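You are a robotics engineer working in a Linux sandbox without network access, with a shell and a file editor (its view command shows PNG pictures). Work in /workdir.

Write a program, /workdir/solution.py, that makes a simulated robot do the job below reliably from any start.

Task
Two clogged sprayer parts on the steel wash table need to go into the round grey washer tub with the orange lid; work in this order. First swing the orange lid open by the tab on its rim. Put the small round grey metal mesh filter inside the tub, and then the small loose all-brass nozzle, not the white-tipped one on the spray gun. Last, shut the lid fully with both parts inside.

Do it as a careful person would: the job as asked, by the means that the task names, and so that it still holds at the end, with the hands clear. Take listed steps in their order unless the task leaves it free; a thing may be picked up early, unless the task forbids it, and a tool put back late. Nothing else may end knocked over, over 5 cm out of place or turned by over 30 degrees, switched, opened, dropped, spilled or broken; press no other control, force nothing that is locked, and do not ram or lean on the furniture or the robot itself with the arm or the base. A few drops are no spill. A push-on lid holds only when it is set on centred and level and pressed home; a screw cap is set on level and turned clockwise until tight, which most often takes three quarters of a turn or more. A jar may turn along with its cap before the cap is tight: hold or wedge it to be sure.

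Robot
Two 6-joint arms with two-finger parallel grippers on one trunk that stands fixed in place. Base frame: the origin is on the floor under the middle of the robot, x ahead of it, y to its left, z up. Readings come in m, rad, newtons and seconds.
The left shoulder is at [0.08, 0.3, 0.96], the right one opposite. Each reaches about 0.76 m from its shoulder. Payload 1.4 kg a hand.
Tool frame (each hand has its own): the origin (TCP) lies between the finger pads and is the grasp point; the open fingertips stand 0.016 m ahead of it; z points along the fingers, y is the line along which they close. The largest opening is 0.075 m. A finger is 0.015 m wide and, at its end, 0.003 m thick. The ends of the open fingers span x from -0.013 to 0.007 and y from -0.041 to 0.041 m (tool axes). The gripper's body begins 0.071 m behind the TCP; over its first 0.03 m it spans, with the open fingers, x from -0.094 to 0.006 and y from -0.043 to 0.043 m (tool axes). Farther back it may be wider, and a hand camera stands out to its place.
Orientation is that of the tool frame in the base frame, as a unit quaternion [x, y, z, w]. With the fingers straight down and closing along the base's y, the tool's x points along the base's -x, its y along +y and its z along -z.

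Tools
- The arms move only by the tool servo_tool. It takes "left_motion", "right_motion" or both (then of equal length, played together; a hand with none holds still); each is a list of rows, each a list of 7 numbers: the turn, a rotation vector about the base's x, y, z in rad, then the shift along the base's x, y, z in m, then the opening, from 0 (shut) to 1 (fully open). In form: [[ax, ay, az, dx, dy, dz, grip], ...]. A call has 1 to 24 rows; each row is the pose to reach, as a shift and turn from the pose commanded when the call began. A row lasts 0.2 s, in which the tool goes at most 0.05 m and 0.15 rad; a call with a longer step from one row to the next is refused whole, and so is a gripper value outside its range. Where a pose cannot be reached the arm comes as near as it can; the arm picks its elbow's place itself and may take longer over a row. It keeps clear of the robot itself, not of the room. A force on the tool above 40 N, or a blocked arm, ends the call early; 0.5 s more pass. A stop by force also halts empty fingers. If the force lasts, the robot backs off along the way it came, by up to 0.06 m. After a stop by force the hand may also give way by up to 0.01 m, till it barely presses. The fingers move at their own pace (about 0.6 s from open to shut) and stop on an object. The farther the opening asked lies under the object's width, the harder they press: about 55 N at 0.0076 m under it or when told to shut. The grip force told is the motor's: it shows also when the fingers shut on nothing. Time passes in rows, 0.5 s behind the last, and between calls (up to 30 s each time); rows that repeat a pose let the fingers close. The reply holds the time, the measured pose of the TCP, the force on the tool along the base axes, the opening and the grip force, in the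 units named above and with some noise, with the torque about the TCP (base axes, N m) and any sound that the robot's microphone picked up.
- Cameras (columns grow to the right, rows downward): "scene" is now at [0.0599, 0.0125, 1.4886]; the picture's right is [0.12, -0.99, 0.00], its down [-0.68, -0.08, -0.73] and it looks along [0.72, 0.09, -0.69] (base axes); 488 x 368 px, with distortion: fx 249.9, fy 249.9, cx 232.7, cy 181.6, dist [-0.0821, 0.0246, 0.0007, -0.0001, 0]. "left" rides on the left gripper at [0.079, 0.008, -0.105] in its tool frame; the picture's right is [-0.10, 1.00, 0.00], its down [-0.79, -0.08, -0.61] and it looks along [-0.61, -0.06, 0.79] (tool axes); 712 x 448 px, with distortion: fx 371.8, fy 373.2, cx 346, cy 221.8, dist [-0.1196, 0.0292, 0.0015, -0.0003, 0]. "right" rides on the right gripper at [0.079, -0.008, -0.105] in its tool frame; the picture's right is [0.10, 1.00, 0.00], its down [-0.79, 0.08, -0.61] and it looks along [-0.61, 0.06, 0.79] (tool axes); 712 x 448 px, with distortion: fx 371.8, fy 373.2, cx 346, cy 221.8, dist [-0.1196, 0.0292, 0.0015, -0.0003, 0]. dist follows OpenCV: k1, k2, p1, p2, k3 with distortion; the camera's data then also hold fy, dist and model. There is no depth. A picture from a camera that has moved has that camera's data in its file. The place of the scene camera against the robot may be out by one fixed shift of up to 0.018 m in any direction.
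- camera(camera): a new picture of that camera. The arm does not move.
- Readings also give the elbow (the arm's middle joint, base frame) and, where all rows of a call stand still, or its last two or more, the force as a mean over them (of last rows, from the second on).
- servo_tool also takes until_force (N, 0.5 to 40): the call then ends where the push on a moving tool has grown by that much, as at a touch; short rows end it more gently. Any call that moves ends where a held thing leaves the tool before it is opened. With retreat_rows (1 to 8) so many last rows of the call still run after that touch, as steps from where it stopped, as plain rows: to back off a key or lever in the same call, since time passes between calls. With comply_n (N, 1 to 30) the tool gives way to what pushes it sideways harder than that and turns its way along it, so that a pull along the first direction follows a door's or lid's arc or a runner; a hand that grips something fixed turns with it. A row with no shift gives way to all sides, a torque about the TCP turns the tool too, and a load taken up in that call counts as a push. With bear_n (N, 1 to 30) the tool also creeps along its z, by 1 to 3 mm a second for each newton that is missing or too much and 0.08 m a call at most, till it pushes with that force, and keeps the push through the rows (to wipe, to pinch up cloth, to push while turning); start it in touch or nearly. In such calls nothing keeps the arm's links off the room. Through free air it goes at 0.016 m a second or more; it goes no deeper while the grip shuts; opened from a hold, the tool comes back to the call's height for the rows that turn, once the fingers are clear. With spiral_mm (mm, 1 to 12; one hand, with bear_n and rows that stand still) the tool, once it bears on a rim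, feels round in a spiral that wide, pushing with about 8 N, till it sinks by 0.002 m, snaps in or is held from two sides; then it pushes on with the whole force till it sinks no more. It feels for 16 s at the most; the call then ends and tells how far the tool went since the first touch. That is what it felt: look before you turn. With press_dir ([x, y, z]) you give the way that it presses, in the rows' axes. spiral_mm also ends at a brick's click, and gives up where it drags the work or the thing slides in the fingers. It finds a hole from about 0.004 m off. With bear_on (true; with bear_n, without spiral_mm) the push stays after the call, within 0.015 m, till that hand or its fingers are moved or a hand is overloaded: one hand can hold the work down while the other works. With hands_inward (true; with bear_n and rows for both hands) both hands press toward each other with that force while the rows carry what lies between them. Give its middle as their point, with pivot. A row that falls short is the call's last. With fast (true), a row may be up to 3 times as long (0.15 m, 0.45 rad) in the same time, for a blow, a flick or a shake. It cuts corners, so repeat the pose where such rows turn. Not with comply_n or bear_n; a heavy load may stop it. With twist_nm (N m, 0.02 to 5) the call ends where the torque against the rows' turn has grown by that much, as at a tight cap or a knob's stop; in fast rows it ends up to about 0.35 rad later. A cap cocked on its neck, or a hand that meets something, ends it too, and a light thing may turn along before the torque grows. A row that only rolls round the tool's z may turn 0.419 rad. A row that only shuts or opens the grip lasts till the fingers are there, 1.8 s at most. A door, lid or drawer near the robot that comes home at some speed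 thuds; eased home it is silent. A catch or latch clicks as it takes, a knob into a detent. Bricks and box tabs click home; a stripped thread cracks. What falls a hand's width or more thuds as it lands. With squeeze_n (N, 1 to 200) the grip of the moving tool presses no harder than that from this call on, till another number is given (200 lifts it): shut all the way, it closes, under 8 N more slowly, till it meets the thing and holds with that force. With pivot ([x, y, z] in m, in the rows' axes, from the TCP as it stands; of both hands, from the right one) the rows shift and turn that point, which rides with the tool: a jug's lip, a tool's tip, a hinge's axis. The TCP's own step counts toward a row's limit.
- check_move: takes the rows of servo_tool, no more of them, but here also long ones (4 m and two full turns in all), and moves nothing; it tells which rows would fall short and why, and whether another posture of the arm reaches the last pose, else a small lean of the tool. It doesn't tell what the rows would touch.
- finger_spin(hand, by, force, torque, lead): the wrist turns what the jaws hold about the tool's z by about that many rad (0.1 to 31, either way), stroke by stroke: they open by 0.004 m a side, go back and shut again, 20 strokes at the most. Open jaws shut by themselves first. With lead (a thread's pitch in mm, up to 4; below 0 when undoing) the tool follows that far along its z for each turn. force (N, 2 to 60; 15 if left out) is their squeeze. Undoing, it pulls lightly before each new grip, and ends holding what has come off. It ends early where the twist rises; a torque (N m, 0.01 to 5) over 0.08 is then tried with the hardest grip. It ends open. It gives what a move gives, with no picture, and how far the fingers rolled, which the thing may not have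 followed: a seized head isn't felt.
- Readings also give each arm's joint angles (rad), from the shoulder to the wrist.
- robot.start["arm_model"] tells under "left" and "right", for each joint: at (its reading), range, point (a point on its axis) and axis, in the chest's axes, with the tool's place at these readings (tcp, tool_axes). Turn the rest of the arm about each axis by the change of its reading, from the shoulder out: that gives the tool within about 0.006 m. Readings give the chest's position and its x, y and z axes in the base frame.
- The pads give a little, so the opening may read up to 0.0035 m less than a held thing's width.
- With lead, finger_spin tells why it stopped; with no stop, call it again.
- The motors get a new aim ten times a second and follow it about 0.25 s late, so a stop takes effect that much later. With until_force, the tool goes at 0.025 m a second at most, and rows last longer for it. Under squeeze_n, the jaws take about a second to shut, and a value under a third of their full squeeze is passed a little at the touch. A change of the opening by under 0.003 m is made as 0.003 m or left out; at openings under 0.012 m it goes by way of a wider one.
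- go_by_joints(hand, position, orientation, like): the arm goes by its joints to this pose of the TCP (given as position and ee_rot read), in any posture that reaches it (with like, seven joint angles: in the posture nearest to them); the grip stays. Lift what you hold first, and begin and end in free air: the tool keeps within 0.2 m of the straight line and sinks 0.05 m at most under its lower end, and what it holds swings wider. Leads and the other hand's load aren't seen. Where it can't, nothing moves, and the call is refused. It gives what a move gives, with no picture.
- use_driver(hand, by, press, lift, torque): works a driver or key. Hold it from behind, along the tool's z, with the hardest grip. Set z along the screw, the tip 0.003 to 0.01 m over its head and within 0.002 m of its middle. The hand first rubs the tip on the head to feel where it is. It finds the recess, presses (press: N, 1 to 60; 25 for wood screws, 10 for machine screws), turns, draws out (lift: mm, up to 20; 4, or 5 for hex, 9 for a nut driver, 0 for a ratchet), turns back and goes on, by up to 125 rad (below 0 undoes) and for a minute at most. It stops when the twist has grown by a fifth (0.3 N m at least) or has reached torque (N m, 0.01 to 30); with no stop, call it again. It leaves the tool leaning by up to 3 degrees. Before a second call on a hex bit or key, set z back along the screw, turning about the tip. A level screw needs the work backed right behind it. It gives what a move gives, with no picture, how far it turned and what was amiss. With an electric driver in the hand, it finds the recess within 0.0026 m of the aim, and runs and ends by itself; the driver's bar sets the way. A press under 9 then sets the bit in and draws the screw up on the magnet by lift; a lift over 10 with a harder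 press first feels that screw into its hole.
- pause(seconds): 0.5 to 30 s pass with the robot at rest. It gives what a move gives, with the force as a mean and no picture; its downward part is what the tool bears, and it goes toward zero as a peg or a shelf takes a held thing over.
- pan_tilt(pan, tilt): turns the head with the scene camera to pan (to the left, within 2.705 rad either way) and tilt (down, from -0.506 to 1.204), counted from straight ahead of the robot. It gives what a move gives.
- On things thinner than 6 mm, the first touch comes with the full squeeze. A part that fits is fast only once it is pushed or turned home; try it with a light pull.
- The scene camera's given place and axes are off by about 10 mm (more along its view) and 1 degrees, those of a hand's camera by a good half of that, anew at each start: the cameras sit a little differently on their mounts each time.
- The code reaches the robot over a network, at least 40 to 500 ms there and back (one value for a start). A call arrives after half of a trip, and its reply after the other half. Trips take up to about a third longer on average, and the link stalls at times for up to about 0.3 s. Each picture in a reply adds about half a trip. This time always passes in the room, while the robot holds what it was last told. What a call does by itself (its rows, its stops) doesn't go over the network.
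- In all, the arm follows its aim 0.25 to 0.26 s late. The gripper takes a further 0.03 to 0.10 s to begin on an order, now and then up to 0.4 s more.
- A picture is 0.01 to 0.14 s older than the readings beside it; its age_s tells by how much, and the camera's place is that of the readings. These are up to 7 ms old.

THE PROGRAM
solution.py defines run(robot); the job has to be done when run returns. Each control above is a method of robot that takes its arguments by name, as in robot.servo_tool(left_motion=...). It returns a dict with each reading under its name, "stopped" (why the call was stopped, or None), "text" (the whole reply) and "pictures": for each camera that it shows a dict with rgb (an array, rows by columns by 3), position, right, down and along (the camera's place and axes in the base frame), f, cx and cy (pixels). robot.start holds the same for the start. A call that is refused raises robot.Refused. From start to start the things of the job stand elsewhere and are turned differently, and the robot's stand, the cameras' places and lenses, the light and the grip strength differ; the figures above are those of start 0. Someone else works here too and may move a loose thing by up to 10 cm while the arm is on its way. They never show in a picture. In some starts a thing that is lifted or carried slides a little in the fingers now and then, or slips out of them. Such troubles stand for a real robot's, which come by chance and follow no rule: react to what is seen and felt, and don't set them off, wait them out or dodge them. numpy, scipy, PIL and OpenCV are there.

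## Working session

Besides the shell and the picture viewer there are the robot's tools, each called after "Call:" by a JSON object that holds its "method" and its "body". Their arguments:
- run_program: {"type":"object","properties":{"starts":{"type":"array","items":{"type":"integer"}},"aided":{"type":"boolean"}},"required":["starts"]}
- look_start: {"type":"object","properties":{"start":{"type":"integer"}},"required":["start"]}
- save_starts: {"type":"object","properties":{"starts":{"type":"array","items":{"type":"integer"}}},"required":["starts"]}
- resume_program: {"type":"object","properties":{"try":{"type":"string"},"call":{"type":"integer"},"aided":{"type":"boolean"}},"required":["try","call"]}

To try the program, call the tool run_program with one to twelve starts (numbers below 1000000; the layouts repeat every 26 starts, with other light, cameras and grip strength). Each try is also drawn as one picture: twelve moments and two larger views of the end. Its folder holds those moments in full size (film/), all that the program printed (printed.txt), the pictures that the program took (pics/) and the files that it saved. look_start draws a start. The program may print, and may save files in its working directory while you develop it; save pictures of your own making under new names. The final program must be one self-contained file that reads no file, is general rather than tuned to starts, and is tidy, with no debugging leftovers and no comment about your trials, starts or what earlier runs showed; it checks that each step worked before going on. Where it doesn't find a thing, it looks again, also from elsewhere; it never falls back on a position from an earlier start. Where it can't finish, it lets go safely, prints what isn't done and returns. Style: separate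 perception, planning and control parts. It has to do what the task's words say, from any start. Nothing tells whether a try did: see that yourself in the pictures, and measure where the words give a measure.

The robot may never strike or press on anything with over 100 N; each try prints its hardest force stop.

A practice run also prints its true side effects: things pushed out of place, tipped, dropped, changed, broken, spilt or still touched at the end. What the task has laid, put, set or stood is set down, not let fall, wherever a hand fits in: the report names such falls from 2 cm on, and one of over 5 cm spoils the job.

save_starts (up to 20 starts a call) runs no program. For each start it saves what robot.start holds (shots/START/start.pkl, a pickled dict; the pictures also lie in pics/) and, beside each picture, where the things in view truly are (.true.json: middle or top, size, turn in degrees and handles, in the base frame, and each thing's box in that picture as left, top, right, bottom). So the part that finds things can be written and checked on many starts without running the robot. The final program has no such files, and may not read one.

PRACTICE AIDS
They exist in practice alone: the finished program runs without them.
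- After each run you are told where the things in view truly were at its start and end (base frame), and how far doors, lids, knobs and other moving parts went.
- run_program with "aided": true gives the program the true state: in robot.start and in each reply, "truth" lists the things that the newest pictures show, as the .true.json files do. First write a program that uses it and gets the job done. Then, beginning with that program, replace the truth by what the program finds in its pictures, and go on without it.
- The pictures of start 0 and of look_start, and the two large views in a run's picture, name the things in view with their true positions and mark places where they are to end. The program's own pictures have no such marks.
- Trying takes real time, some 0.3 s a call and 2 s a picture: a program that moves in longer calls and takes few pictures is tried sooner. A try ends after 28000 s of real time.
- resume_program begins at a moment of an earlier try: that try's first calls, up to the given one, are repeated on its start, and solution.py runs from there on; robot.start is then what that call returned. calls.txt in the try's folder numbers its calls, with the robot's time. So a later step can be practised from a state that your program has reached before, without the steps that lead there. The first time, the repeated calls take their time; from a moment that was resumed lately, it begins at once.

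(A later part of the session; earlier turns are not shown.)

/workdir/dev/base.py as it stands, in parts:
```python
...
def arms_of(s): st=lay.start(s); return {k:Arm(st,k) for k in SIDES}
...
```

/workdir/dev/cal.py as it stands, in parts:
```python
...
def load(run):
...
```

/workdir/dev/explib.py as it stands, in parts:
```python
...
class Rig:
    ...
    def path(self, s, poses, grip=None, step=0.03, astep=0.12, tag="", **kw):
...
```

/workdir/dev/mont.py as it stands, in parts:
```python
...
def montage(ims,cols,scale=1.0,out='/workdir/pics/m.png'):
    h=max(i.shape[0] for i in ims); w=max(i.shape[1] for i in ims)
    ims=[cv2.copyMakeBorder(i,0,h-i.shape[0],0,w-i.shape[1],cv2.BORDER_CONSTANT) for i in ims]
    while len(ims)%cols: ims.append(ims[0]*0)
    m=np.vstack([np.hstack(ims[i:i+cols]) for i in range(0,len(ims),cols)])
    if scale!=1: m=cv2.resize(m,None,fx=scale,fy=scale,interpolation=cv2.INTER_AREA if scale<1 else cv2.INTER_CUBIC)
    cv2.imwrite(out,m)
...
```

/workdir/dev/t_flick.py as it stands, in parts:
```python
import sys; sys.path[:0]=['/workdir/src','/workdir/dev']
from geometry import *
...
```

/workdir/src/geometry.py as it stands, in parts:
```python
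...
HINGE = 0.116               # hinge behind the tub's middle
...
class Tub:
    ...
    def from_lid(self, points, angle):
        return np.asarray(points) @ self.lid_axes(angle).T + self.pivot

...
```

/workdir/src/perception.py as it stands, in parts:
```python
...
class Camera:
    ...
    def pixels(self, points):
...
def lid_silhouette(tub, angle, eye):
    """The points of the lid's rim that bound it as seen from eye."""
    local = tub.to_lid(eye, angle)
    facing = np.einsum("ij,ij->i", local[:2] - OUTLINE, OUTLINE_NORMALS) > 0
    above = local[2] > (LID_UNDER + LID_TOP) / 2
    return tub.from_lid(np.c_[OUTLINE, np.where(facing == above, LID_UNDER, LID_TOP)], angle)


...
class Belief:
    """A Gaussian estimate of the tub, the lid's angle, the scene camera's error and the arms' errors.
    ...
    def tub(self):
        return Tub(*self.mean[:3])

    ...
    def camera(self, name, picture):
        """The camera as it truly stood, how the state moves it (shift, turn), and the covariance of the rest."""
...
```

```bash
cd /workdir && cat src/planning.py
```

```text
# ---------------------------------------------------------------------------
# Planning: poses and paths in joint space that keep clear of the room
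# ---------------------------------------------------------------------------

def orientation_grid(directions=600, rolls=24):
    """Evenly spread tool orientations that point neither up nor back."""
    k = np.arange(directions) + 0.5
    height, bearing = 1 - 2 * k / directions, k * np.pi * (3 - math.sqrt(5))
    z = np.c_[np.sqrt(1 - height ** 2) * np.cos(bearing), np.sqrt(1 - height ** 2) * np.sin(bearing), height]
    z = z[(z[:, 2] < 0.6) & (z[:, 0] > -0.5)]
    y = unit(np.cross(UP, z))
    frames = np.stack([np.cross(y, z), y, z], 2)
    return (frames[:, None] @ turn(np.outer(np.arange(rolls) * 2 * np.pi / rolls, UP))).reshape(-1, 3, 3)


ORIENTATIONS = orientation_grid()


def shortfall(value, wanted):
    """A cost that is 0 from the wanted value up, and 1 at a value of 0."""
    return np.maximum(1 - value / wanted, 0) ** 2


def densify(path, step=0.04):
    rows = [path[0]]
    for a, b in zip(path, path[1:]):
        rows += list(np.linspace(a, b, int(np.abs(b - a).max() / step) + 2)[1:])
    return np.array(rows)


class Reach:
    """One arm in the room, with the lid at a given angle and the fingers at a given opening."""

    def __init__(self, arm, room, angle, width, load=0.0, bare=None):
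        self.arm, self.room, self.angle, self.width, self.bare = arm, room, angle, width, bare
        plus, minus, rest = hand_balls(arm.side, width)
        self.hand = np.vstack([plus, minus, rest, [(-0.002, 0, 0.008, load)] if load else np.empty((0, 4))])
        ends = np.nonzero(plus[:, 2] > -0.025)[0]
        self.ends = {1: ends, -1: ends + len(plus), 0: np.r_[ends, ends + len(plus)]}
        self.load = [len(self.hand) - 1] if load else []

    def gaps(self, q):
        """For each joint row and each ball, the room left to the lid's plate and to everything else."""
        middles, radii = self.arm.balls(q, self.hand)
        plate, others = self.room.gaps(middles, self.angle, self.bare)
        return plate - radii, others - radii

    def clearance(self, q):
        return np.minimum(*self.gaps(q)).min(1)

    def escape(self, q, prefer, wanted=0.03, legs=3):
        """A way of straight legs out of a tight pose, as joint rows from that pose on."""
        path = [q]
        spread = np.vstack([[0, 0, 0], 0.45 * ORIENTATIONS[::24 * 7, :, 2], -0.45 * ORIENTATIONS[::24 * 7, :, 2]])
        steps = np.array([0.008, 0.02, 0.035, 0.05])
        for _ in range(legs):
            pos, rot = self.arm.forward(path[-1])
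            ways = unit(np.vstack([unit(prefer) + spread, unit(prefer) + 2.5 * spread[1:]]))
            rows, slack = self.arm.inverse((pos + ways[:, None] * steps[:, None]).reshape(-1, 3), rot[None])
            room = np.minimum(*self.gaps(rows))
            cost = shortfall(room, wanted).max(1) + 0.1 * shortfall(room, 2 * wanted).mean(1) + 5.0 * (slack < 0.02)
            best = np.argmin(cost.reshape(len(ways), -1) @ [1, 1, 1, 1.5] - 0.5 * ways @ unit(prefer))
            path += list(rows.reshape(len(ways), -1, 6)[best])
            if self.clearance(path[-1])[0] >= wanted:
                break
        return path

    def route(self, start, goal, margin=0.03):
        """A free path between two postures, or None."""
        ends = np.array([start, goal])
        at_ends = self.clearance(ends) - 0.003

        def free(a, b):
            rows = densify([a, b])
            apart = np.abs(rows[:, None] - ends).max(2)
            needed = np.minimum((at_ends + 0.04 * apart).min(1), margin)
            return bool(np.all(self.clearance(rows) >= needed) and np.all(self.workable(rows) | (apart.min(1) < 0.3)))

        if free(start, goal):
            return [start, goal]
        rng = np.random.default_rng(0)
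        low, high = self.arm.limits.T
        paths = []
        trees = [[(start, None)], [(goal, None)]]
        for attempt in range(400):
            between = start + (goal - start) * rng.random()
            via = np.clip(between + rng.normal(0, 0.25 + attempt / 600, 6), low + 0.15, high - 0.15)
            if self.clearance(via)[0] < margin or not self.workable(via[None])[0]:
                continue
            links = [min(tree, key=lambda node: np.linalg.norm(node[0] - via)) for tree in trees]
            joined = [free(link[0], via) for link in links]
            if all(joined):
                paths.append(self._shorten(self._branch(links[0])[::-1] + [via] + self._branch(links[1]), free))
                if len(paths) == 3:
                    break
            elif any(joined):
                trees[joined.index(True)].append((via, links[joined.index(True)]))
        return min(paths, key=lambda p: np.linalg.norm(np.diff(p, axis=0), axis=1).sum(), default=None)

    def workable(self, q):
        """Whether the servo, which is given poses, can be led through these postures."""
        back, slack = self.arm.inverse(*self.arm.forward(q))
        return (slack > 0.02) & (np.abs(back - q).max(1) < 0.05)

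    @staticmethod
    def _branch(node):
        return [node[0]] + (Reach._branch(node[1]) if node[1] else [])

    @staticmethod
    def _shorten(path, free):
        short, k = [path[0]], 0
        while k < len(path) - 1:
            k = next((j for j in range(len(path) - 1, k + 1, -1) if free(path[k], path[j])), k + 1)
            short.append(path[k])
        return short


def viewpoints(reach, lens, ray, target, distance):
    """Free postures in which the hand camera, at lens in the tool frame, has the target along ray."""
    sights = ORIENTATIONS @ unit(ray)
    rots = ORIENTATIONS[sights[:, 2] < -0.35]
    sights = rots @ unit(ray)
    q, slack = reach.arm.inverse(target - distance * sights - rots @ lens, rots)
    q, sights = q[slack > 0.12], sights[slack > 0.12]
    if len(q):
        free = reach.clearance(q) > 0.035
        q, sights = q[free], sights[free]
    return q, sights


UNDER, TOP = -1, 1
NIB = np.array([-0.002, 0.0, TIP])      # the middle of a finger's end, on its pad
STATIONS = np.linspace(TIP, -0.03, 14)
FINGER_END = finger_balls(np.c_[STATIONS, np.array([np.interp(-STATIONS, -FINGER[:, 0], c) for c in FINGER.T[1:]]).T])


class Touch:
    """One way of touching the lid: with the +y or -y finger of an open hand (1, -1), or with a shut hand (0)."""

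    def __init__(self, arm, finger, face):
        self.arm, self.finger, self.face = arm, finger, face
        self.width = JAW if finger else 0.0
        self.nib = NIB + [0, finger * JAW / 2, 0]
        self.mirrors = [finger] if finger else [1, -1]

    def positions(self, tub, angle, rots, spots):
        """Where the TCP is when the finger just touches, with its end over these spots of the lid's plane."""
        balls = np.vstack([FINGER_END * [1, m, 1, 1] for m in self.mirrors])
        rel = (balls[:, :3] - NIB) @ (tub.lid_axes(angle).T @ rots).transpose(0, 2, 1)
        beside = tub.outline_gap(rel[..., 0] + spots[:, :1], rel[..., 1] + spots[:, 1:])
        bulge = np.sqrt(np.maximum(balls[:, 3] ** 2 - beside ** 2, 0)) - self.face * rel[..., 2]
        height = np.where(beside < balls[:, 3], bulge, 0).max(1) * self.face + (LID_TOP if self.face == TOP else LID_UNDER)
        return tub.from_lid(np.c_[spots, height], angle) - rots @ self.nib

    def ramp(self, tub, angle, rots):
        """The sine of the slope at which the finger meets the lid's edge; from 0 down its end meets the face."""
        edges = unit([(x, m * y, -1) for m in self.mirrors for x in (0, -0.5) for y in (0, 0.2)])
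        return ((-self.face * tub.lid_axes(angle)[:, 2] @ rots) @ edges.T).max(1)

    def clearance(self, reach, q):
        """The room left round the arm, but for the touch itself."""
        plate, others = reach.gaps(q)
        plate[:, reach.ends[self.finger]] = 1
        return np.minimum(plate, others).min(1)


def touches(arms, face):
    return [Touch(arm, finger, face) for arm in arms.values() for finger in (1, -1, 0)]


def search(cost_of, rots, extras, scatter):
    """The cheapest pair of orientation and further numbers: from the given ones, then round the best of them."""
    rng = np.random.default_rng(0)
    costs = cost_of(rots, extras)
    for scale in (1.0, 0.5, 0.25):
        best = np.argsort(costs)[:15]
        best = np.repeat(best[np.isfinite(costs[best])], 25)
        if not len(best):
            return np.inf, None, None
        noise = scale * (np.arange(len(best)) % 25 > 0)[:, None]
        rots = rots[best] @ turn(noise * rng.normal(0, 0.09, (len(best), 3)))
        extras = extras[best] + noise * rng.normal(0, scatter, extras[best].shape)
        costs = cost_of(rots, extras)
    best = np.argmin(costs)
    return costs[best], rots[best], extras[best]


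def all_pairs(rots, extras):
    extras = np.array(extras, float)
    return np.repeat(rots, len(extras), 0), np.tile(extras, (len(rots), 1))


class LidPose:
    """A touch at one spot of the lid, kept in the tub's axes so that it follows a new estimate of the tub."""

    def __init__(self, touch, tub, angle, rot, spot, cost=0.0):
        self.touch, self.angle, self.spot, self.cost = touch, angle, np.array(spot), cost
        self.rot = tub.axes.T @ rot

    def pose(self, tub, off=0.0):
        rot = tub.axes @ self.rot
        pos = self.touch.positions(tub, self.angle, rot[None], self.spot[None])[0]
        return pos + off * self.touch.face * tub.lid_axes(self.angle)[:, 2], rot

    def joints(self, tub, off=0.0):
        return self.touch.arm.inverse(*self.pose(tub, off))[0]

    def toward(self, other, share):
        rot = turn(share * rotvec_of(other.rot @ self.rot.T)) @ self.rot
        return LidPose(self.touch, Tub(0, 0, 0), self.angle + share * (other.angle - self.angle), rot,
                       self.spot + share * (other.spot - self.spot))


RUN_UP = 0.025


def plan_flick(arms, room):
    """The best pose from which a finger can strike up under the tab of the shut lid."""
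    tub, best = room.tub, None
    for touch in touches(arms, UNDER):
        if not touch.finger:
            continue
        arm, reach = touch.arm, Reach(touch.arm, room, 0.0, touch.width)

        def cost_of(rots, spots):
            costs = np.full(len(rots), np.inf)
            pos = touch.positions(tub, 0.0, rots, spots)
            rows, slacks = zip(*(arm.inverse(pos + lift * UP, rots) for lift in (0, -RUN_UP, 0.06)))
            slack = np.min(slacks, 0)
            ok = slack > 0.03
            if ok.any():
                room_left = np.minimum(*(touch.clearance(reach, q[ok]) for q in rows[:2]))
                hold = np.minimum(TAB_END - spots[ok, 0], TAB_HALF - np.abs(spots[ok, 1]))
                costs[ok] = (4 * shortfall(room_left, 0.015) + 4 * shortfall(hold, 0.016) + shortfall(slack[ok], 0.3)
                             + 2 * np.maximum(touch.ramp(tub, 0.0, rots[ok]) + 0.1, 0) ** 2
                             + 1 + touch.finger * rots[ok, 2, 1])
            return costs
        level = ORIENTATIONS[-touch.finger * ORIENTATIONS[:, 2, 1] > 0.6]
        cost, rot, spot = search(cost_of, *all_pairs(level, [(0.240, 0.0)]), 0.003)
        if np.isfinite(cost) and (best is None or cost < best.cost):
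            best = LidPose(touch, tub, 0.0, rot, spot, cost)
    return best


def plan_stroke(arms, room, start, goal):
    """Lid poses that push the lid from one angle as far toward another as one touch does well."""
    face = UNDER if goal > start else TOP
    angles = np.linspace(start, goal, int(abs(goal - start) / 0.15) + 2)
    options = [_stroke_with(touch, room, angles) for touch in touches(arms, face)]
    return min(options, key=lambda option: option[0])[1]


def _stroke_with(touch, room, angles):
    tub, arm = room.tub, touch.arm
    holds = ([(0.235, 0.010, 0.0), (0.240, -0.002, 0.5)] if touch.face == UNDER
             else [(0.232, 0.014, 0.0), (0.240, 0.0, 0.5), (0.195, 0.0, 0.5)])
    layers, best = [], (np.inf, None, None)
    for k, angle in enumerate(angles):
        rots = ORIENTATIONS[touch.ramp(tub, angle, ORIENTATIONS) < 0.55]
        rough, slack = arm.inverse(tub.from_lid([0.225, 0, 0], angle) - rots @ touch.nib, rots)
        keep = slack > -0.05
        if layers and keep.any():
            keep[keep] = cdist(rough[keep], layers[-1]["q"], "chebyshev").min(1) < 0.5
        if not keep.any():
            break
        rots, kinds = all_pairs(rots[keep], holds)
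        spots = kinds[:, :1] * [1, 0] + kinds[:, 1:2] * (rots[:, :, 2] @ tub.lid_axes(angle))[:, :2]
        q, slack = arm.inverse(touch.positions(tub, angle, rots, spots), rots)
        room_left = np.where(slack > 0.05, 1.0, -1.0)
        room_left[slack > 0.05] = touch.clearance(Reach(arm, room, angle, touch.width), q[slack > 0.05])
        cost = (4 * shortfall(room_left, 0.025) + 2 * shortfall(slack, 0.3) + kinds[:, 2]
                + 4 * np.maximum(touch.ramp(tub, angle, rots), 0) ** 2)
        cost = np.where(room_left > 0.003, cost * (1 if layers else 2), np.inf)
        back = np.zeros(len(q), int)
        if layers:
            apart = cdist(q, layers[-1]["q"])
            ways = np.where(apart < 0.55, 5 * apart ** 2, np.inf) + layers[-1]["cost"] + 20 * cdist(spots, layers[-1]["spot"])
            back = ways.argmin(1)
            cost += ways.min(1)
        live = np.argsort(cost)[:min(600, np.isfinite(cost).sum())]
        if not len(live):
            break
        layers.append({"q": q[live], "rot": rots[live], "spot": spots[live], "cost": cost[live], "back": back[live]})
        left = len(angles) - 1 - k
        total = layers[-1]["cost"][0] + 2.5 * left + 4 * (left > 0)
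        if k >= min(2, len(angles) - 1) and total < best[0]:
            best = (total, k, 0)
    total, last, node = best
    poses = []
    for k in range(last, -1, -1) if last else ():
        layer = layers[k]
        poses.insert(0, LidPose(touch, tub, angles[k], layer["rot"][node], layer["spot"][node], layer["cost"][node]))
        node = layer["back"][node]
    return total, poses
```

```bash
cd /workdir && cat src/control.py src/job.py dev/exp7.py dev/wrap.py dev/build.sh
```

```text
# ---------------------------------------------------------------------------
# Control: leading the arms through planned postures
# ---------------------------------------------------------------------------

class Rig:
    """Sends paths to the servo and keeps track of where each hand was told to be.

    Postures are true ones: the belief turns them into motor readings, and a trim makes up for sag."""

    def __init__(self, robot, arms, belief):
        self.robot, self.arms, self.belief = robot, arms, belief
        self.reading = robot.start
        self.aims = {side: self.read_pose(side) for side in SIDES}
        self.grips = {side: 1.0 for side in SIDES}
        self.trims = {side: np.zeros(6) for side in SIDES}
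        self.clicks = 0

    def read_pose(self, side):
        return (np.array(self.reading[side + "_position"], float),
                Rotation.from_quat(self.reading[side + "_ee_rot"]).as_matrix())

    def joints(self, side):
        return self.belief.true_joints(side, np.array(self.reading[side + "_joint angles"], float)[Arm.JOINTS])

    def pose(self, side):
        return self.arms[side].forward(self.joints(side))

    def width(self, side):
        return float(self.reading[side + "_width"])

    def aim_for(self, side, q):
        return self.arms[side].forward(self.belief.read_joints(side, q) + self.trims[side])

    def send(self, side, poses, **options):
        """Plays tool poses as rows; tells whether they ran to their end."""
        for first in range(0, len(poses), 24):
            batch = poses[first:first + 24]
            pos, rot = self.aims[side]
            rows = [[*rotvec_of(r @ rot.T).tolist(), *(p - pos).tolist(), self.grips[side]] for p, r in batch]
            self.reading = self.robot.servo_tool(**{side + "_motion": rows}, **options)
            self.clicks += sum(line.startswith("heard") and "click" in line for line in self.reading["text"].split("\n"))
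            if self.reading["stopped"]:
                self.aims = {s: self.read_pose(s) for s in SIDES}
                return False
            self.aims[side] = batch[-1]
        return True

    def rows(self, side, path, step, start=None):
        """Poses at most step metres apart, from the present aim through the postures of path."""
        arm, start = self.arms[side], start or self.aims[side]
        motors = [self.belief.read_joints(side, q) + self.trims[side] for q in path]
        pos, rot = arm.forward(densify([arm.inverse(*start)[0], *motors], 0.004))
        pos[0], rot[0] = start
        turns = np.linalg.norm(rotvec_of(rot[1:] @ rot[:-1].transpose(0, 2, 1)), axis=1)
        gone = np.r_[0, np.cumsum(np.maximum(np.linalg.norm(np.diff(pos, axis=0), axis=1), turns * 0.32))]
        marks = np.searchsorted(gone, np.linspace(0, gone[-1], int(gone[-1] / step) + 2)[1:]).clip(1, len(pos) - 1)
        marks[-1] = len(pos) - 1
        return [(pos[k], rot[k]) for k in marks]

    def follow(self, side, path, step=0.04, **options):
        return self.send(side, self.rows(side, path, step), **options)

    def miss(self, side, q):
        """How far the hand is from a posture, counting its turn at a finger's length."""
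        (pos, rot), (goal, goal_rot) = self.pose(side), self.arms[side].forward(q)
        return math.hypot(np.linalg.norm(pos - goal), 0.06 * np.linalg.norm(rotvec_of(rot @ goal_rot.T)))

    def learn(self, side, q, gain=0.8):
        """Trims the aim by what the joints fall short of a posture."""
        limit = np.array([0.04, 0.05, 0.05, 0.12, 0.12, 0.08])
        self.trims[side] = np.clip(self.trims[side] + gain * (q - self.joints(side)), -limit, limit)

    def settle(self, side, q, tolerance=0.002, tries=3):
        """Goes to a near posture and trims the aim until the readings agree with it."""
        self.follow(side, [q], 0.015)
        for _ in range(tries):
            if self.miss(side, q) <= tolerance:
                break
            self.learn(side, q)
            self.follow(side, [q], 0.015)
        return self.miss(side, q)

    def set_grip(self, side, width, **options):
        self.grips[side] = float(np.clip(width / JAW, 0, 1))
        return self.send(side, [self.aims[side]], **options)

    def picture(self, camera):
        return self.robot.camera(camera=camera)["pictures"][camera]


# ---------------------------------------------------------------------------
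# The job
# ---------------------------------------------------------------------------

class Stuck(Exception):
    """A step can't be carried out."""


class Worker:
    """Moving about and looking: what all steps of the job share."""

    def __init__(self, robot):
        self.robot = robot
        self.arms = {side: Arm(robot.start, side) for side in SIDES}
        self.belief = Belief(self.arms)
        self.rig = Rig(robot, self.arms, self.belief)
        self.foamer = None
        self.parked = set()

    @property
    def room(self):
        return Room(self.belief.tub, self.foamer)

    def reach(self, side, width=None, **more):
        return Reach(self.arms[side], self.room, self.belief.angle, self.rig.width(side) if width is None else width, **more)

    def rest_posture(self, side):
        out = 1 if side == "left" else -1
        rot = turn(UP * out * 0.27) @ turn([0, -0.9, 0]) @ np.diag([-1.0, 1.0, -1.0])
        return self.arms[side].inverse(np.array([0.42, out * 0.40, 1.10]), rot)[0]

    def travel(self, side, goal, reach=None):
        """Takes a hand through free air to a posture, after the other one has made room."""
        for other in SIDES:
            if other != side:
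                self.park(other)
        path = (reach or self.reach(side)).route(self.rig.joints(side), goal)
        if path is None:
            raise Stuck("no free way for the %s arm" % side)
        self.parked.discard(side)
        self.rig.trims[side] = np.zeros(6)
        if not self.rig.follow(side, path[1:]):
            raise Stuck("the %s arm met something" % side)

    def park(self, side):
        if side not in self.parked:
            self.withdraw(side)
            path = self.reach(side).route(self.rig.joints(side), self.rest_posture(side))
            if path is None:
                raise Stuck("no free way for the %s arm" % side)
            self.rig.trims[side] = np.zeros(6)
            self.rig.follow(side, path[1:])
            self.parked.add(side)

    def withdraw(self, side, **more):
        """Backs a hand out of a tight place."""
        reach, q = self.reach(side, **more), self.rig.joints(side)
        if reach.clearance(q)[0] < 0.025:
            self.rig.follow(side, reach.escape(q, 0.5 * UP - self.rig.pose(side)[1][:, 2])[1:], 0.015)

    def blockers(self, camera):
        """Balls for those parts of the arms that may hide something from a camera."""
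        balls = []
        for side in SIDES:
            hand = np.vstack(hand_balls(side, self.rig.width(side)))
            hand = hand[hand[:, 2] > -0.09] if side == camera else hand
            middles, radii = self.arms[side].balls(self.rig.joints(side), hand)
            balls.append(np.c_[middles[0], radii + (0.003 if side == camera else 0.012)][:len(hand) if side == camera else None])
        return np.vstack(balls)

    def see_lid(self, camera):
        return self.belief.observe_lid(camera, self.rig.picture(camera), self.blockers(camera))

    def get_ready(self):
        """Raises both hands, finds the tub, and learns the errors of the arms and their cameras."""
        for side in SIDES:
            pos, rot = self.rig.pose(side)
            self.rig.follow(side, [self.arms[side].inverse(pos + 0.06 * UP, rot)[0], self.rest_posture(side)])
            self.rig.set_grip(side, JAW)
            self.parked.add(side)
            pos, rot = self.rig.read_pose(side)
            given = Camera(self.rig.picture(side))
            lens, axes = rot.T @ (given.place - pos), rot.T @ given.axes
            views = [Camera(picture, lens, axes) for picture in (self.robot.start["pictures"][side], given.picture)]
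            self.belief.mounts[side] = (lens, axes, lens_shift(views, self.rig.width(side)))
        self.robot.pan_tilt(pan=0.0, tilt=0.78)
        if not self.belief.find_tub(self.rig.picture("scene"), self.blockers("scene")):
            raise Stuck("the tub wasn't found")
        self.find_foamer()
        for side in SIDES:
            self.survey_lid(side, 2)

    def view_of(self, side, target, distance, steep=2.0, unlike=()):
        """A posture that has the target in the open half of the hand camera's picture."""
        lens, axes, _ = self.belief.mounts[side]
        q, sights = viewpoints(self.reach(side), lens, axes @ [0, -0.31, 1], target, distance)
        if not len(q):
            return None
        cost = steep * sights[:, 2] + 0.3 * np.linalg.norm(q - self.rig.joints(side), axis=1)
        for other in unlike:
            cost -= np.minimum(np.linalg.norm(q - other, axis=1), 1.8)
        return q[np.argmin(cost)]

    def survey_lid(self, side, views=1):
        """Looks at the whole lid with a hand's camera; tells whether it was found."""
        tried, found = [], 0
        while found < views and len(tried) < views + 2:
            middle = self.belief.tub.from_lid([HINGE + 0.01, 0, 0], self.belief.angle)
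            q = self.view_of(side, middle, 0.32, unlike=tried)
            if q is None:
                break
            self.travel(side, q)
            tried.append(q)
            found += self.see_lid(side)
        return found > 0


class LidWork:
    """Opening and shutting the lid."""

    OPEN = math.radians(88)
    AJAR = math.radians(2.5)

    def __init__(self, worker):
        self.worker, self.rig, self.belief = worker, worker.rig, worker.belief

    def way_out(self, pose, off):
        """Postures from just off a touch of the lid out into free air."""
        tub, touch = self.belief.tub, pose.touch
        away = 0.3 * touch.face * tub.lid_axes(pose.angle)[:, 2] + 0.4 * UP - pose.pose(tub)[1][:, 2]
        return self.worker.reach(touch.arm.side, touch.width).escape(pose.joints(tub, off), away)

    def approach(self, pose, off):
        """Brings a finger to just off the lid, guided by the hand's camera."""
        side = pose.touch.arm.side
        self.worker.withdraw(side)
        self.rig.set_grip(side, pose.touch.width)
        self.worker.travel(side, self.way_out(pose, off)[-1])
        self.worker.see_lid(side)
        way = self.way_out(pose, off)
        self.rig.settle(side, way[-1], 0.003)
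        self.rig.follow(side, way[-2::-1], 0.012)
        if self.worker.see_lid(side):
            self.rig.settle(side, pose.joints(self.belief.tub, off))

    def flick(self, pose, height):
        """Strikes up under the tab: the tub is too light to stay put under a slow pull against the catch."""
        side, tub = pose.touch.arm.side, self.belief.tub
        pos, rot = low = self.rig.aims[side]
        high = (pos + height * UP - 0.1 * height * tub.axes[:, 0], rot)
        self.rig.send(side, [high], fast=True)
        self.rig.follow(side, [pose.joints(tub, RUN_UP)], 0.015)
        self.belief.doubt(place=0.004, heading=0.03)
        self.belief.expect_angle(0.05, 0.15)
        return self.worker.see_lid(side)

    def stroke(self, poses):
        """Pushes the lid along its arc, making up for what the soft arm gives way."""
        side = poses[0].touch.arm.side
        self.approach(poses[0], 0.012)
        unloaded = self.rig.trims[side].copy()
        tub = self.belief.tub
        for a, b in zip(poses, poses[1:]):
            path = [a.toward(b, share).joints(tub) for share in (0.33, 0.67, 1.0)]
            if not self.rig.follow(side, path, 0.012):
                break
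            self.rig.learn(side, path[-1], 0.6)
        return unloaded

    def leave(self, pose, unloaded):
        side = pose.touch.arm.side
        self.belief.expect_angle(pose.angle, 0.12)
        self.belief.doubt(place=0.004, heading=0.03)
        self.rig.trims[side] = unloaded
        self.rig.follow(side, self.way_out(pose, 0.012), 0.012)
        self.worker.see_lid(side)

def _foamer(self): self.foamer = np.array(TRUE["forty degree nozzle"]["centre"][:2]) + [0.23, 0.185]
Worker.find_foamer = _foamer
def main(robot):
    w = Worker(robot); w.get_ready(); L = LidWork(w); rig = w.rig; B = w.belief
    pose = plan_flick(w.arms, w.room); side = pose.touch.arm.side; say("flick", side, pose.cost, pose.spot, pose.pose(B.tub)[1][:, 2].round(2))
    L.approach(pose, RUN_UP)
    for h in (0.06, 0.075, 0.09, 0.11, 0.13):
        say("miss", rig.settle(side, pose.joints(B.tub, RUN_UP)), "height", h); L.flick(pose, h); w.see_lid("scene")
        if B.angle > 0.05: break
    else: return
    P = plan_stroke(w.arms, w.room, B.angle, L.OPEN); say("open", P[0].touch.arm.side, P[0].touch.finger, P[-1].cost, math.degrees(P[-1].angle))
    un = L.stroke(P); side = P[0].touch.arm.side; say("trim", rig.trims[side].round(3), rig.miss(side, P[-1].joints(B.tub))); L.leave(P[-1], un); w.park(side); w.see_lid("scene")
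    for side in SIDES:
        tried = []
        for tgt, d, steep in ((B.tub.middle + 0.84 * UP, 0.3, 4), (B.tub.from_lid([HINGE, 0, -0.04], B.angle), 0.28, 0), (B.tub.from_lid([HINGE, 0, -0.04], B.angle), 0.28, 0)):
            q = w.view_of(side, tgt, d, steep, tried)
            if q is not None: w.travel(side, q); w.see_lid(side); tried.append(q)
    P = plan_stroke(w.arms, w.room, B.angle, L.AJAR); side = P[0].touch.arm.side; say("shut", side, P[0].touch.finger, P[-1].cost, math.degrees(P[-1].angle), P[-1].spot, P[-1].pose(B.tub)[1][:, 2].round(2))
    un = L.stroke(P); B.expect_angle(L.AJAR, 0.05); w.see_lid("scene")
    arm = w.arms[side]; q = rig.joints(side); J = arm.jacobian(q); nib = rig.pose(side)[1] @ P[-1].touch.nib
    give = J.T @ np.r_[-UP, np.cross(nib, -UP)] / arm.STIFFNESS; say("mm per N", (J @ give)[:3] * 1000)
    for F in (10, 15, 20, 25, 30):
        if rig.clicks: break
        down = rig.rows(side, [q + F * give], 0.03)
        rig.send(side, down + [down[-1]] * 2 + rig.rows(side, [q], 0.04, down[-1])); say("press", F, rig.clicks); w.see_lid("scene")
    L.leave(P[-1], un); w.park(side); w.see_lid("scene")


import pickle, time, traceback
LOG = []
TRUE = {}
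class Proxy:
    def __init__(self, robot):
        self._r = robot; self.start = robot.start; self.Refused = robot.Refused; self.n = 0; self._take(robot.start)
    def _take(self, r):
        t = r.get("truth"); t = t["things"] if isinstance(t, dict) else t
        TRUE.update({x["name"]: x for x in t or []}); TRUE["fresh"] = [x["name"] for x in t or []]
    def __getattr__(self, name):
        def call(**kw):
            r = getattr(self._r, name)(**kw); self.n += 1; self._take(r)
            LOG.append(dict(n=self.n, name=name, kw=kw, reply=r))
            extra = [l[:150] for l in r["text"].split("\n") if l.startswith(("heard", "stopped")) or "short" in l]
            if extra: say("   !", extra)
            return r
        return call
def say(*a):
    LOG.append(dict(name="say", text=" ".join(str(x) for x in a)))
def true_tub():
    l = TRUE.get("pad washer lid")
    if not l: return np.zeros(4)
    a = np.array(l["axis"]); u = unit(np.cross(UP, a)); P = np.array(l["pivot"])
    return np.r_[(P + HINGE * u)[:2], math.atan2(u[1], u[0]), math.radians(l["now"])]
_observe = Belief.observe_lid
def observe(self, name, picture, blockers):
    before = (self.mean.copy(), self.spread.copy(), dict(self.mounts)); self.quality = ()
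    ok = _observe(self, name, picture, blockers); t = true_tub(); d = self.mean[:4] - t
    LOG.append(dict(name="lid", cam=name, picture=picture, blockers=blockers, before=before, after=self.mean.copy(), ok=ok, true=t))
    say("   lid", name, ok, np.round(self.quality).astype(int), "angle %.1f+-%.1f" % (math.degrees(self.angle), math.degrees(self.spread[3, 3] ** .5)),
        "true" if "pad washer lid" in TRUE["fresh"] else "old", np.round(t * [1, 1, 57.3, 57.3], 3), "err", np.round([d[0] * 1000, d[1] * 1000, wrap(d[2]) * 57.3], 1))
    return ok
Belief.observe_lid = observe
def run(robot):
    np.set_printoptions(suppress=True, linewidth=200)
    try:
        main(Proxy(robot))
    except Exception:
        print(traceback.format_exc()[-700:])
    finally:
        pickle.dump(LOG, open("log.pkl", "wb"))
        n = 0; lines = []
        for e in LOG:
            n = e.get("n", n)
            if e["name"] == "say": lines.append("%3d %s" % (n, e["text"]))
        open("notes.txt", "w").write("\n".join(lines) + "\n")
#!/bin/bash
cd /workdir; cat src/geometry.py src/perception.py src/planning.py src/control.py src/job.py "$@" > solution.py; python3 -c "import solution"
```

```bash
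cd /workdir && cat dev/mont.py dev/base.py dev/lay.py && python3 dev/mont.py 2 1 runs/012_start3/pics/080_left.png runs/012_start3/pics/083_left.png runs/012_start3/pics/093_right.png runs/012_start3/pics/096_right.png runs/012_start6/pics/072_left.png runs/012_start6/pics/081_right.png
```

```text
import sys,cv2,numpy as np
def montage(ims,cols,scale=1.0,out='/workdir/pics/m.png'):
    h=max(i.shape[0] for i in ims); w=max(i.shape[1] for i in ims)
    ims=[cv2.copyMakeBorder(i,0,h-i.shape[0],0,w-i.shape[1],cv2.BORDER_CONSTANT) for i in ims]
    while len(ims)%cols: ims.append(ims[0]*0)
    m=np.vstack([np.hstack(ims[i:i+cols]) for i in range(0,len(ims),cols)])
    if scale!=1: m=cv2.resize(m,None,fx=scale,fy=scale,interpolation=cv2.INTER_AREA if scale<1 else cv2.INTER_CUBIC)
    cv2.imwrite(out,m)
if __name__=='__main__':
    cols=int(sys.argv[1]); scale=float(sys.argv[2]); ims=[]
    for f in sys.argv[3:]:
        i=cv2.imread(f); cv2.putText(i,f.split('/')[-1][:-4],(5,20),0,0.6,(0,255,255),2); ims.append(i)
    montage(ims,cols,scale)
import sys,pickle,time,os
os.environ['OMP_NUM_THREADS']='1'; os.environ['OPENBLAS_NUM_THREADS']='1'
exec(''.join(open(f'/workdir/src/{n}.py').read() for n in('geometry','perception','planning')))
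import lay
np.set_printoptions(suppress=True,linewidth=200)
def room_of(s):
    T=lay.layout(s); l=T['pad washer lid']; h=np.array(l['handles'][0]); p=np.array(l['pivot']); u=unit((h-p)[:2]); c=p[:2]+0.116*u
    return Room(Tub(*c,math.atan2(u[1],u[0])),np.array(T['forty degree nozzle']['centre'][:2])+[0.23,0.185])
def arms_of(s): st=lay.start(s); return {k:Arm(st,k) for k in SIDES}
def head(room): return round(math.degrees(math.atan2(room.tub.axes[1,0],room.tub.axes[0,0])))
import json,pickle,numpy as np,math
def layout(s):
    T={}
    for c in ['scene','left','right']:
        try:
            for t in json.load(open(f'/workdir/shots/{s}/pics/000_{c}.true.json'))['things']: T[t['name']]=t
        except Exception as e: pass
    return T
def start(s): return pickle.load(open(f'/workdir/shots/{s}/start.pkl','rb'))
if __name__=='__main__':
    for s in range(26):
        T=layout(s); l=T['pad washer lid']; h=np.array(l['handles'][0]); p=np.array(l['pivot']); u=(h-p)[:2]/np.linalg.norm((h-p)[:2]); c=p[:2]+0.116*u
        g=lambda n: np.round(T[n]['centre'][:2],2).tolist() if n in T else None
        print(s,'c',c.round(3),'tab %4.0f'%math.degrees(math.atan2(u[1],u[0])),'filt',g('foam cannon mesh filter'),'noz',g('clogged brass nozzle'),'foamer',[g(n) for n in T if 'foamer' in n][:1],'white',g('forty degree nozzle'),'blow',g('air blow gun'))
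```

View /workdir/pics/m.png

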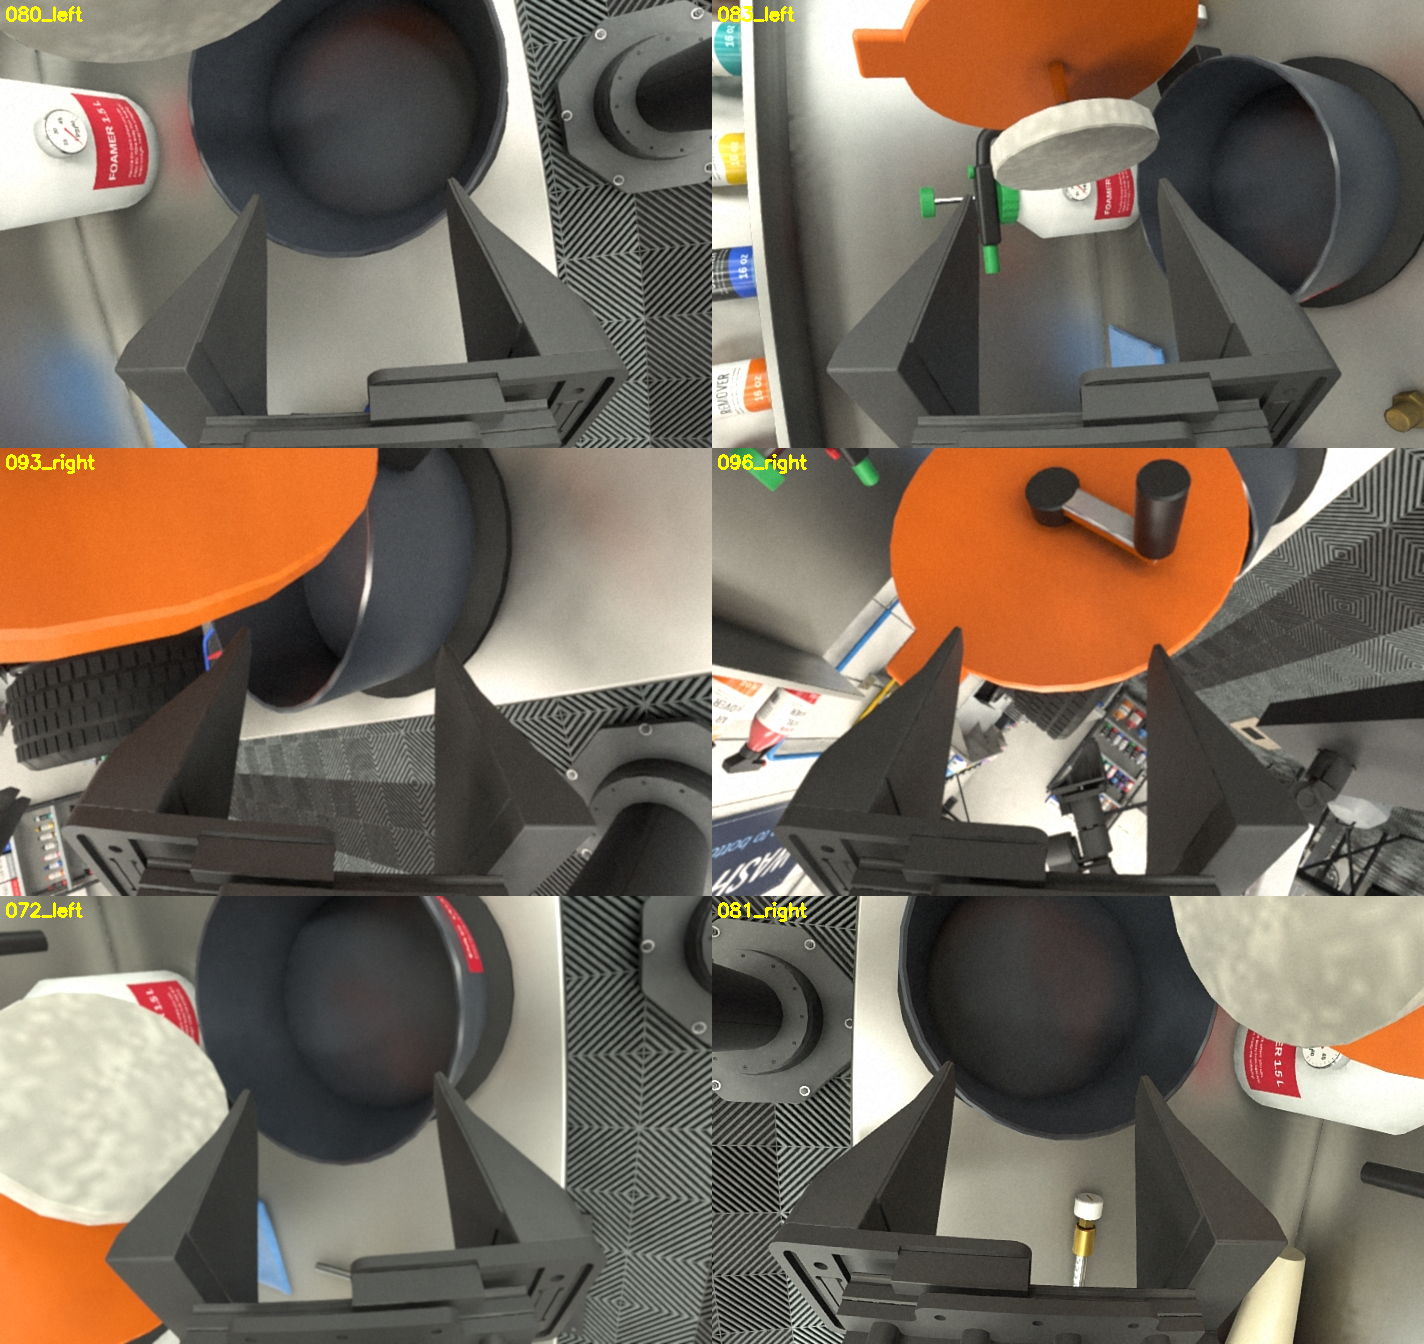

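```bash
cd /workdir && cat > dev/ov2.py <<'EOF'
import sys; sys.path.insert(0,'/workdir/dev')
from base import *
from mont import montage
def events(run): return [e for e in pickle.load(open(f'/workdir/runs/{run}/log.pkl','rb')) if e['name']=='lid']
def cam_of(run,e,s):
    B=Belief(arms_of(s)); B.mean=e['after'].copy(); B.mounts=e['before'][2]
    return B,B.camera(e['cam'],e['picture'])[0]
def draw(im,cam,P,c):
    for p in cam.pixels(P): cv2.circle(im,(int(round(p[0]*4)),int(round(p[1]*4))),3,c,-1,cv2.LINE_AA,2)
t=np.linspace(0,2*np.pi,72); C=np.c_[np.cos(t),np.sin(t)]
if __name__=='__main__':
    R,H0,H1=map(float,sys.argv[1:4]); ims=[]
    for run,s,ks in (('012_start3',3,(17,18,19,22)),('012_start6',6,(16,17,18,19))):
        E=events(run)
        for k in ks:
            e=E[k]; B,cam=cam_of(run,e,s); im=e['picture']['rgb'][...,::-1].copy(); tub=B.tub
            for h in (H0,H1): draw(im,cam,tub.from_lid(np.c_[C*R+[HINGE,0],0*t+h],B.angle),(0,0,255))
            draw(im,cam,lid_silhouette(tub,B.angle,cam.place),(255,0,0))
            draw(im,cam,tub.middle+np.c_[C*0.1076,0*t+0.912],(0,255,0)); draw(im,cam,tub.middle+np.c_[C*0.0985,0*t+0.808],(0,255,255))
            cv2.putText(im,f"{s} {k} {e['cam']} {e['ok']}",(5,20),0,0.6,(0,255,255),2); ims.append(im)
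    montage(ims,2)
EOF
python3 dev/ov2.py 0.06 -0.065 -0.085
```

```text
(no output)
```

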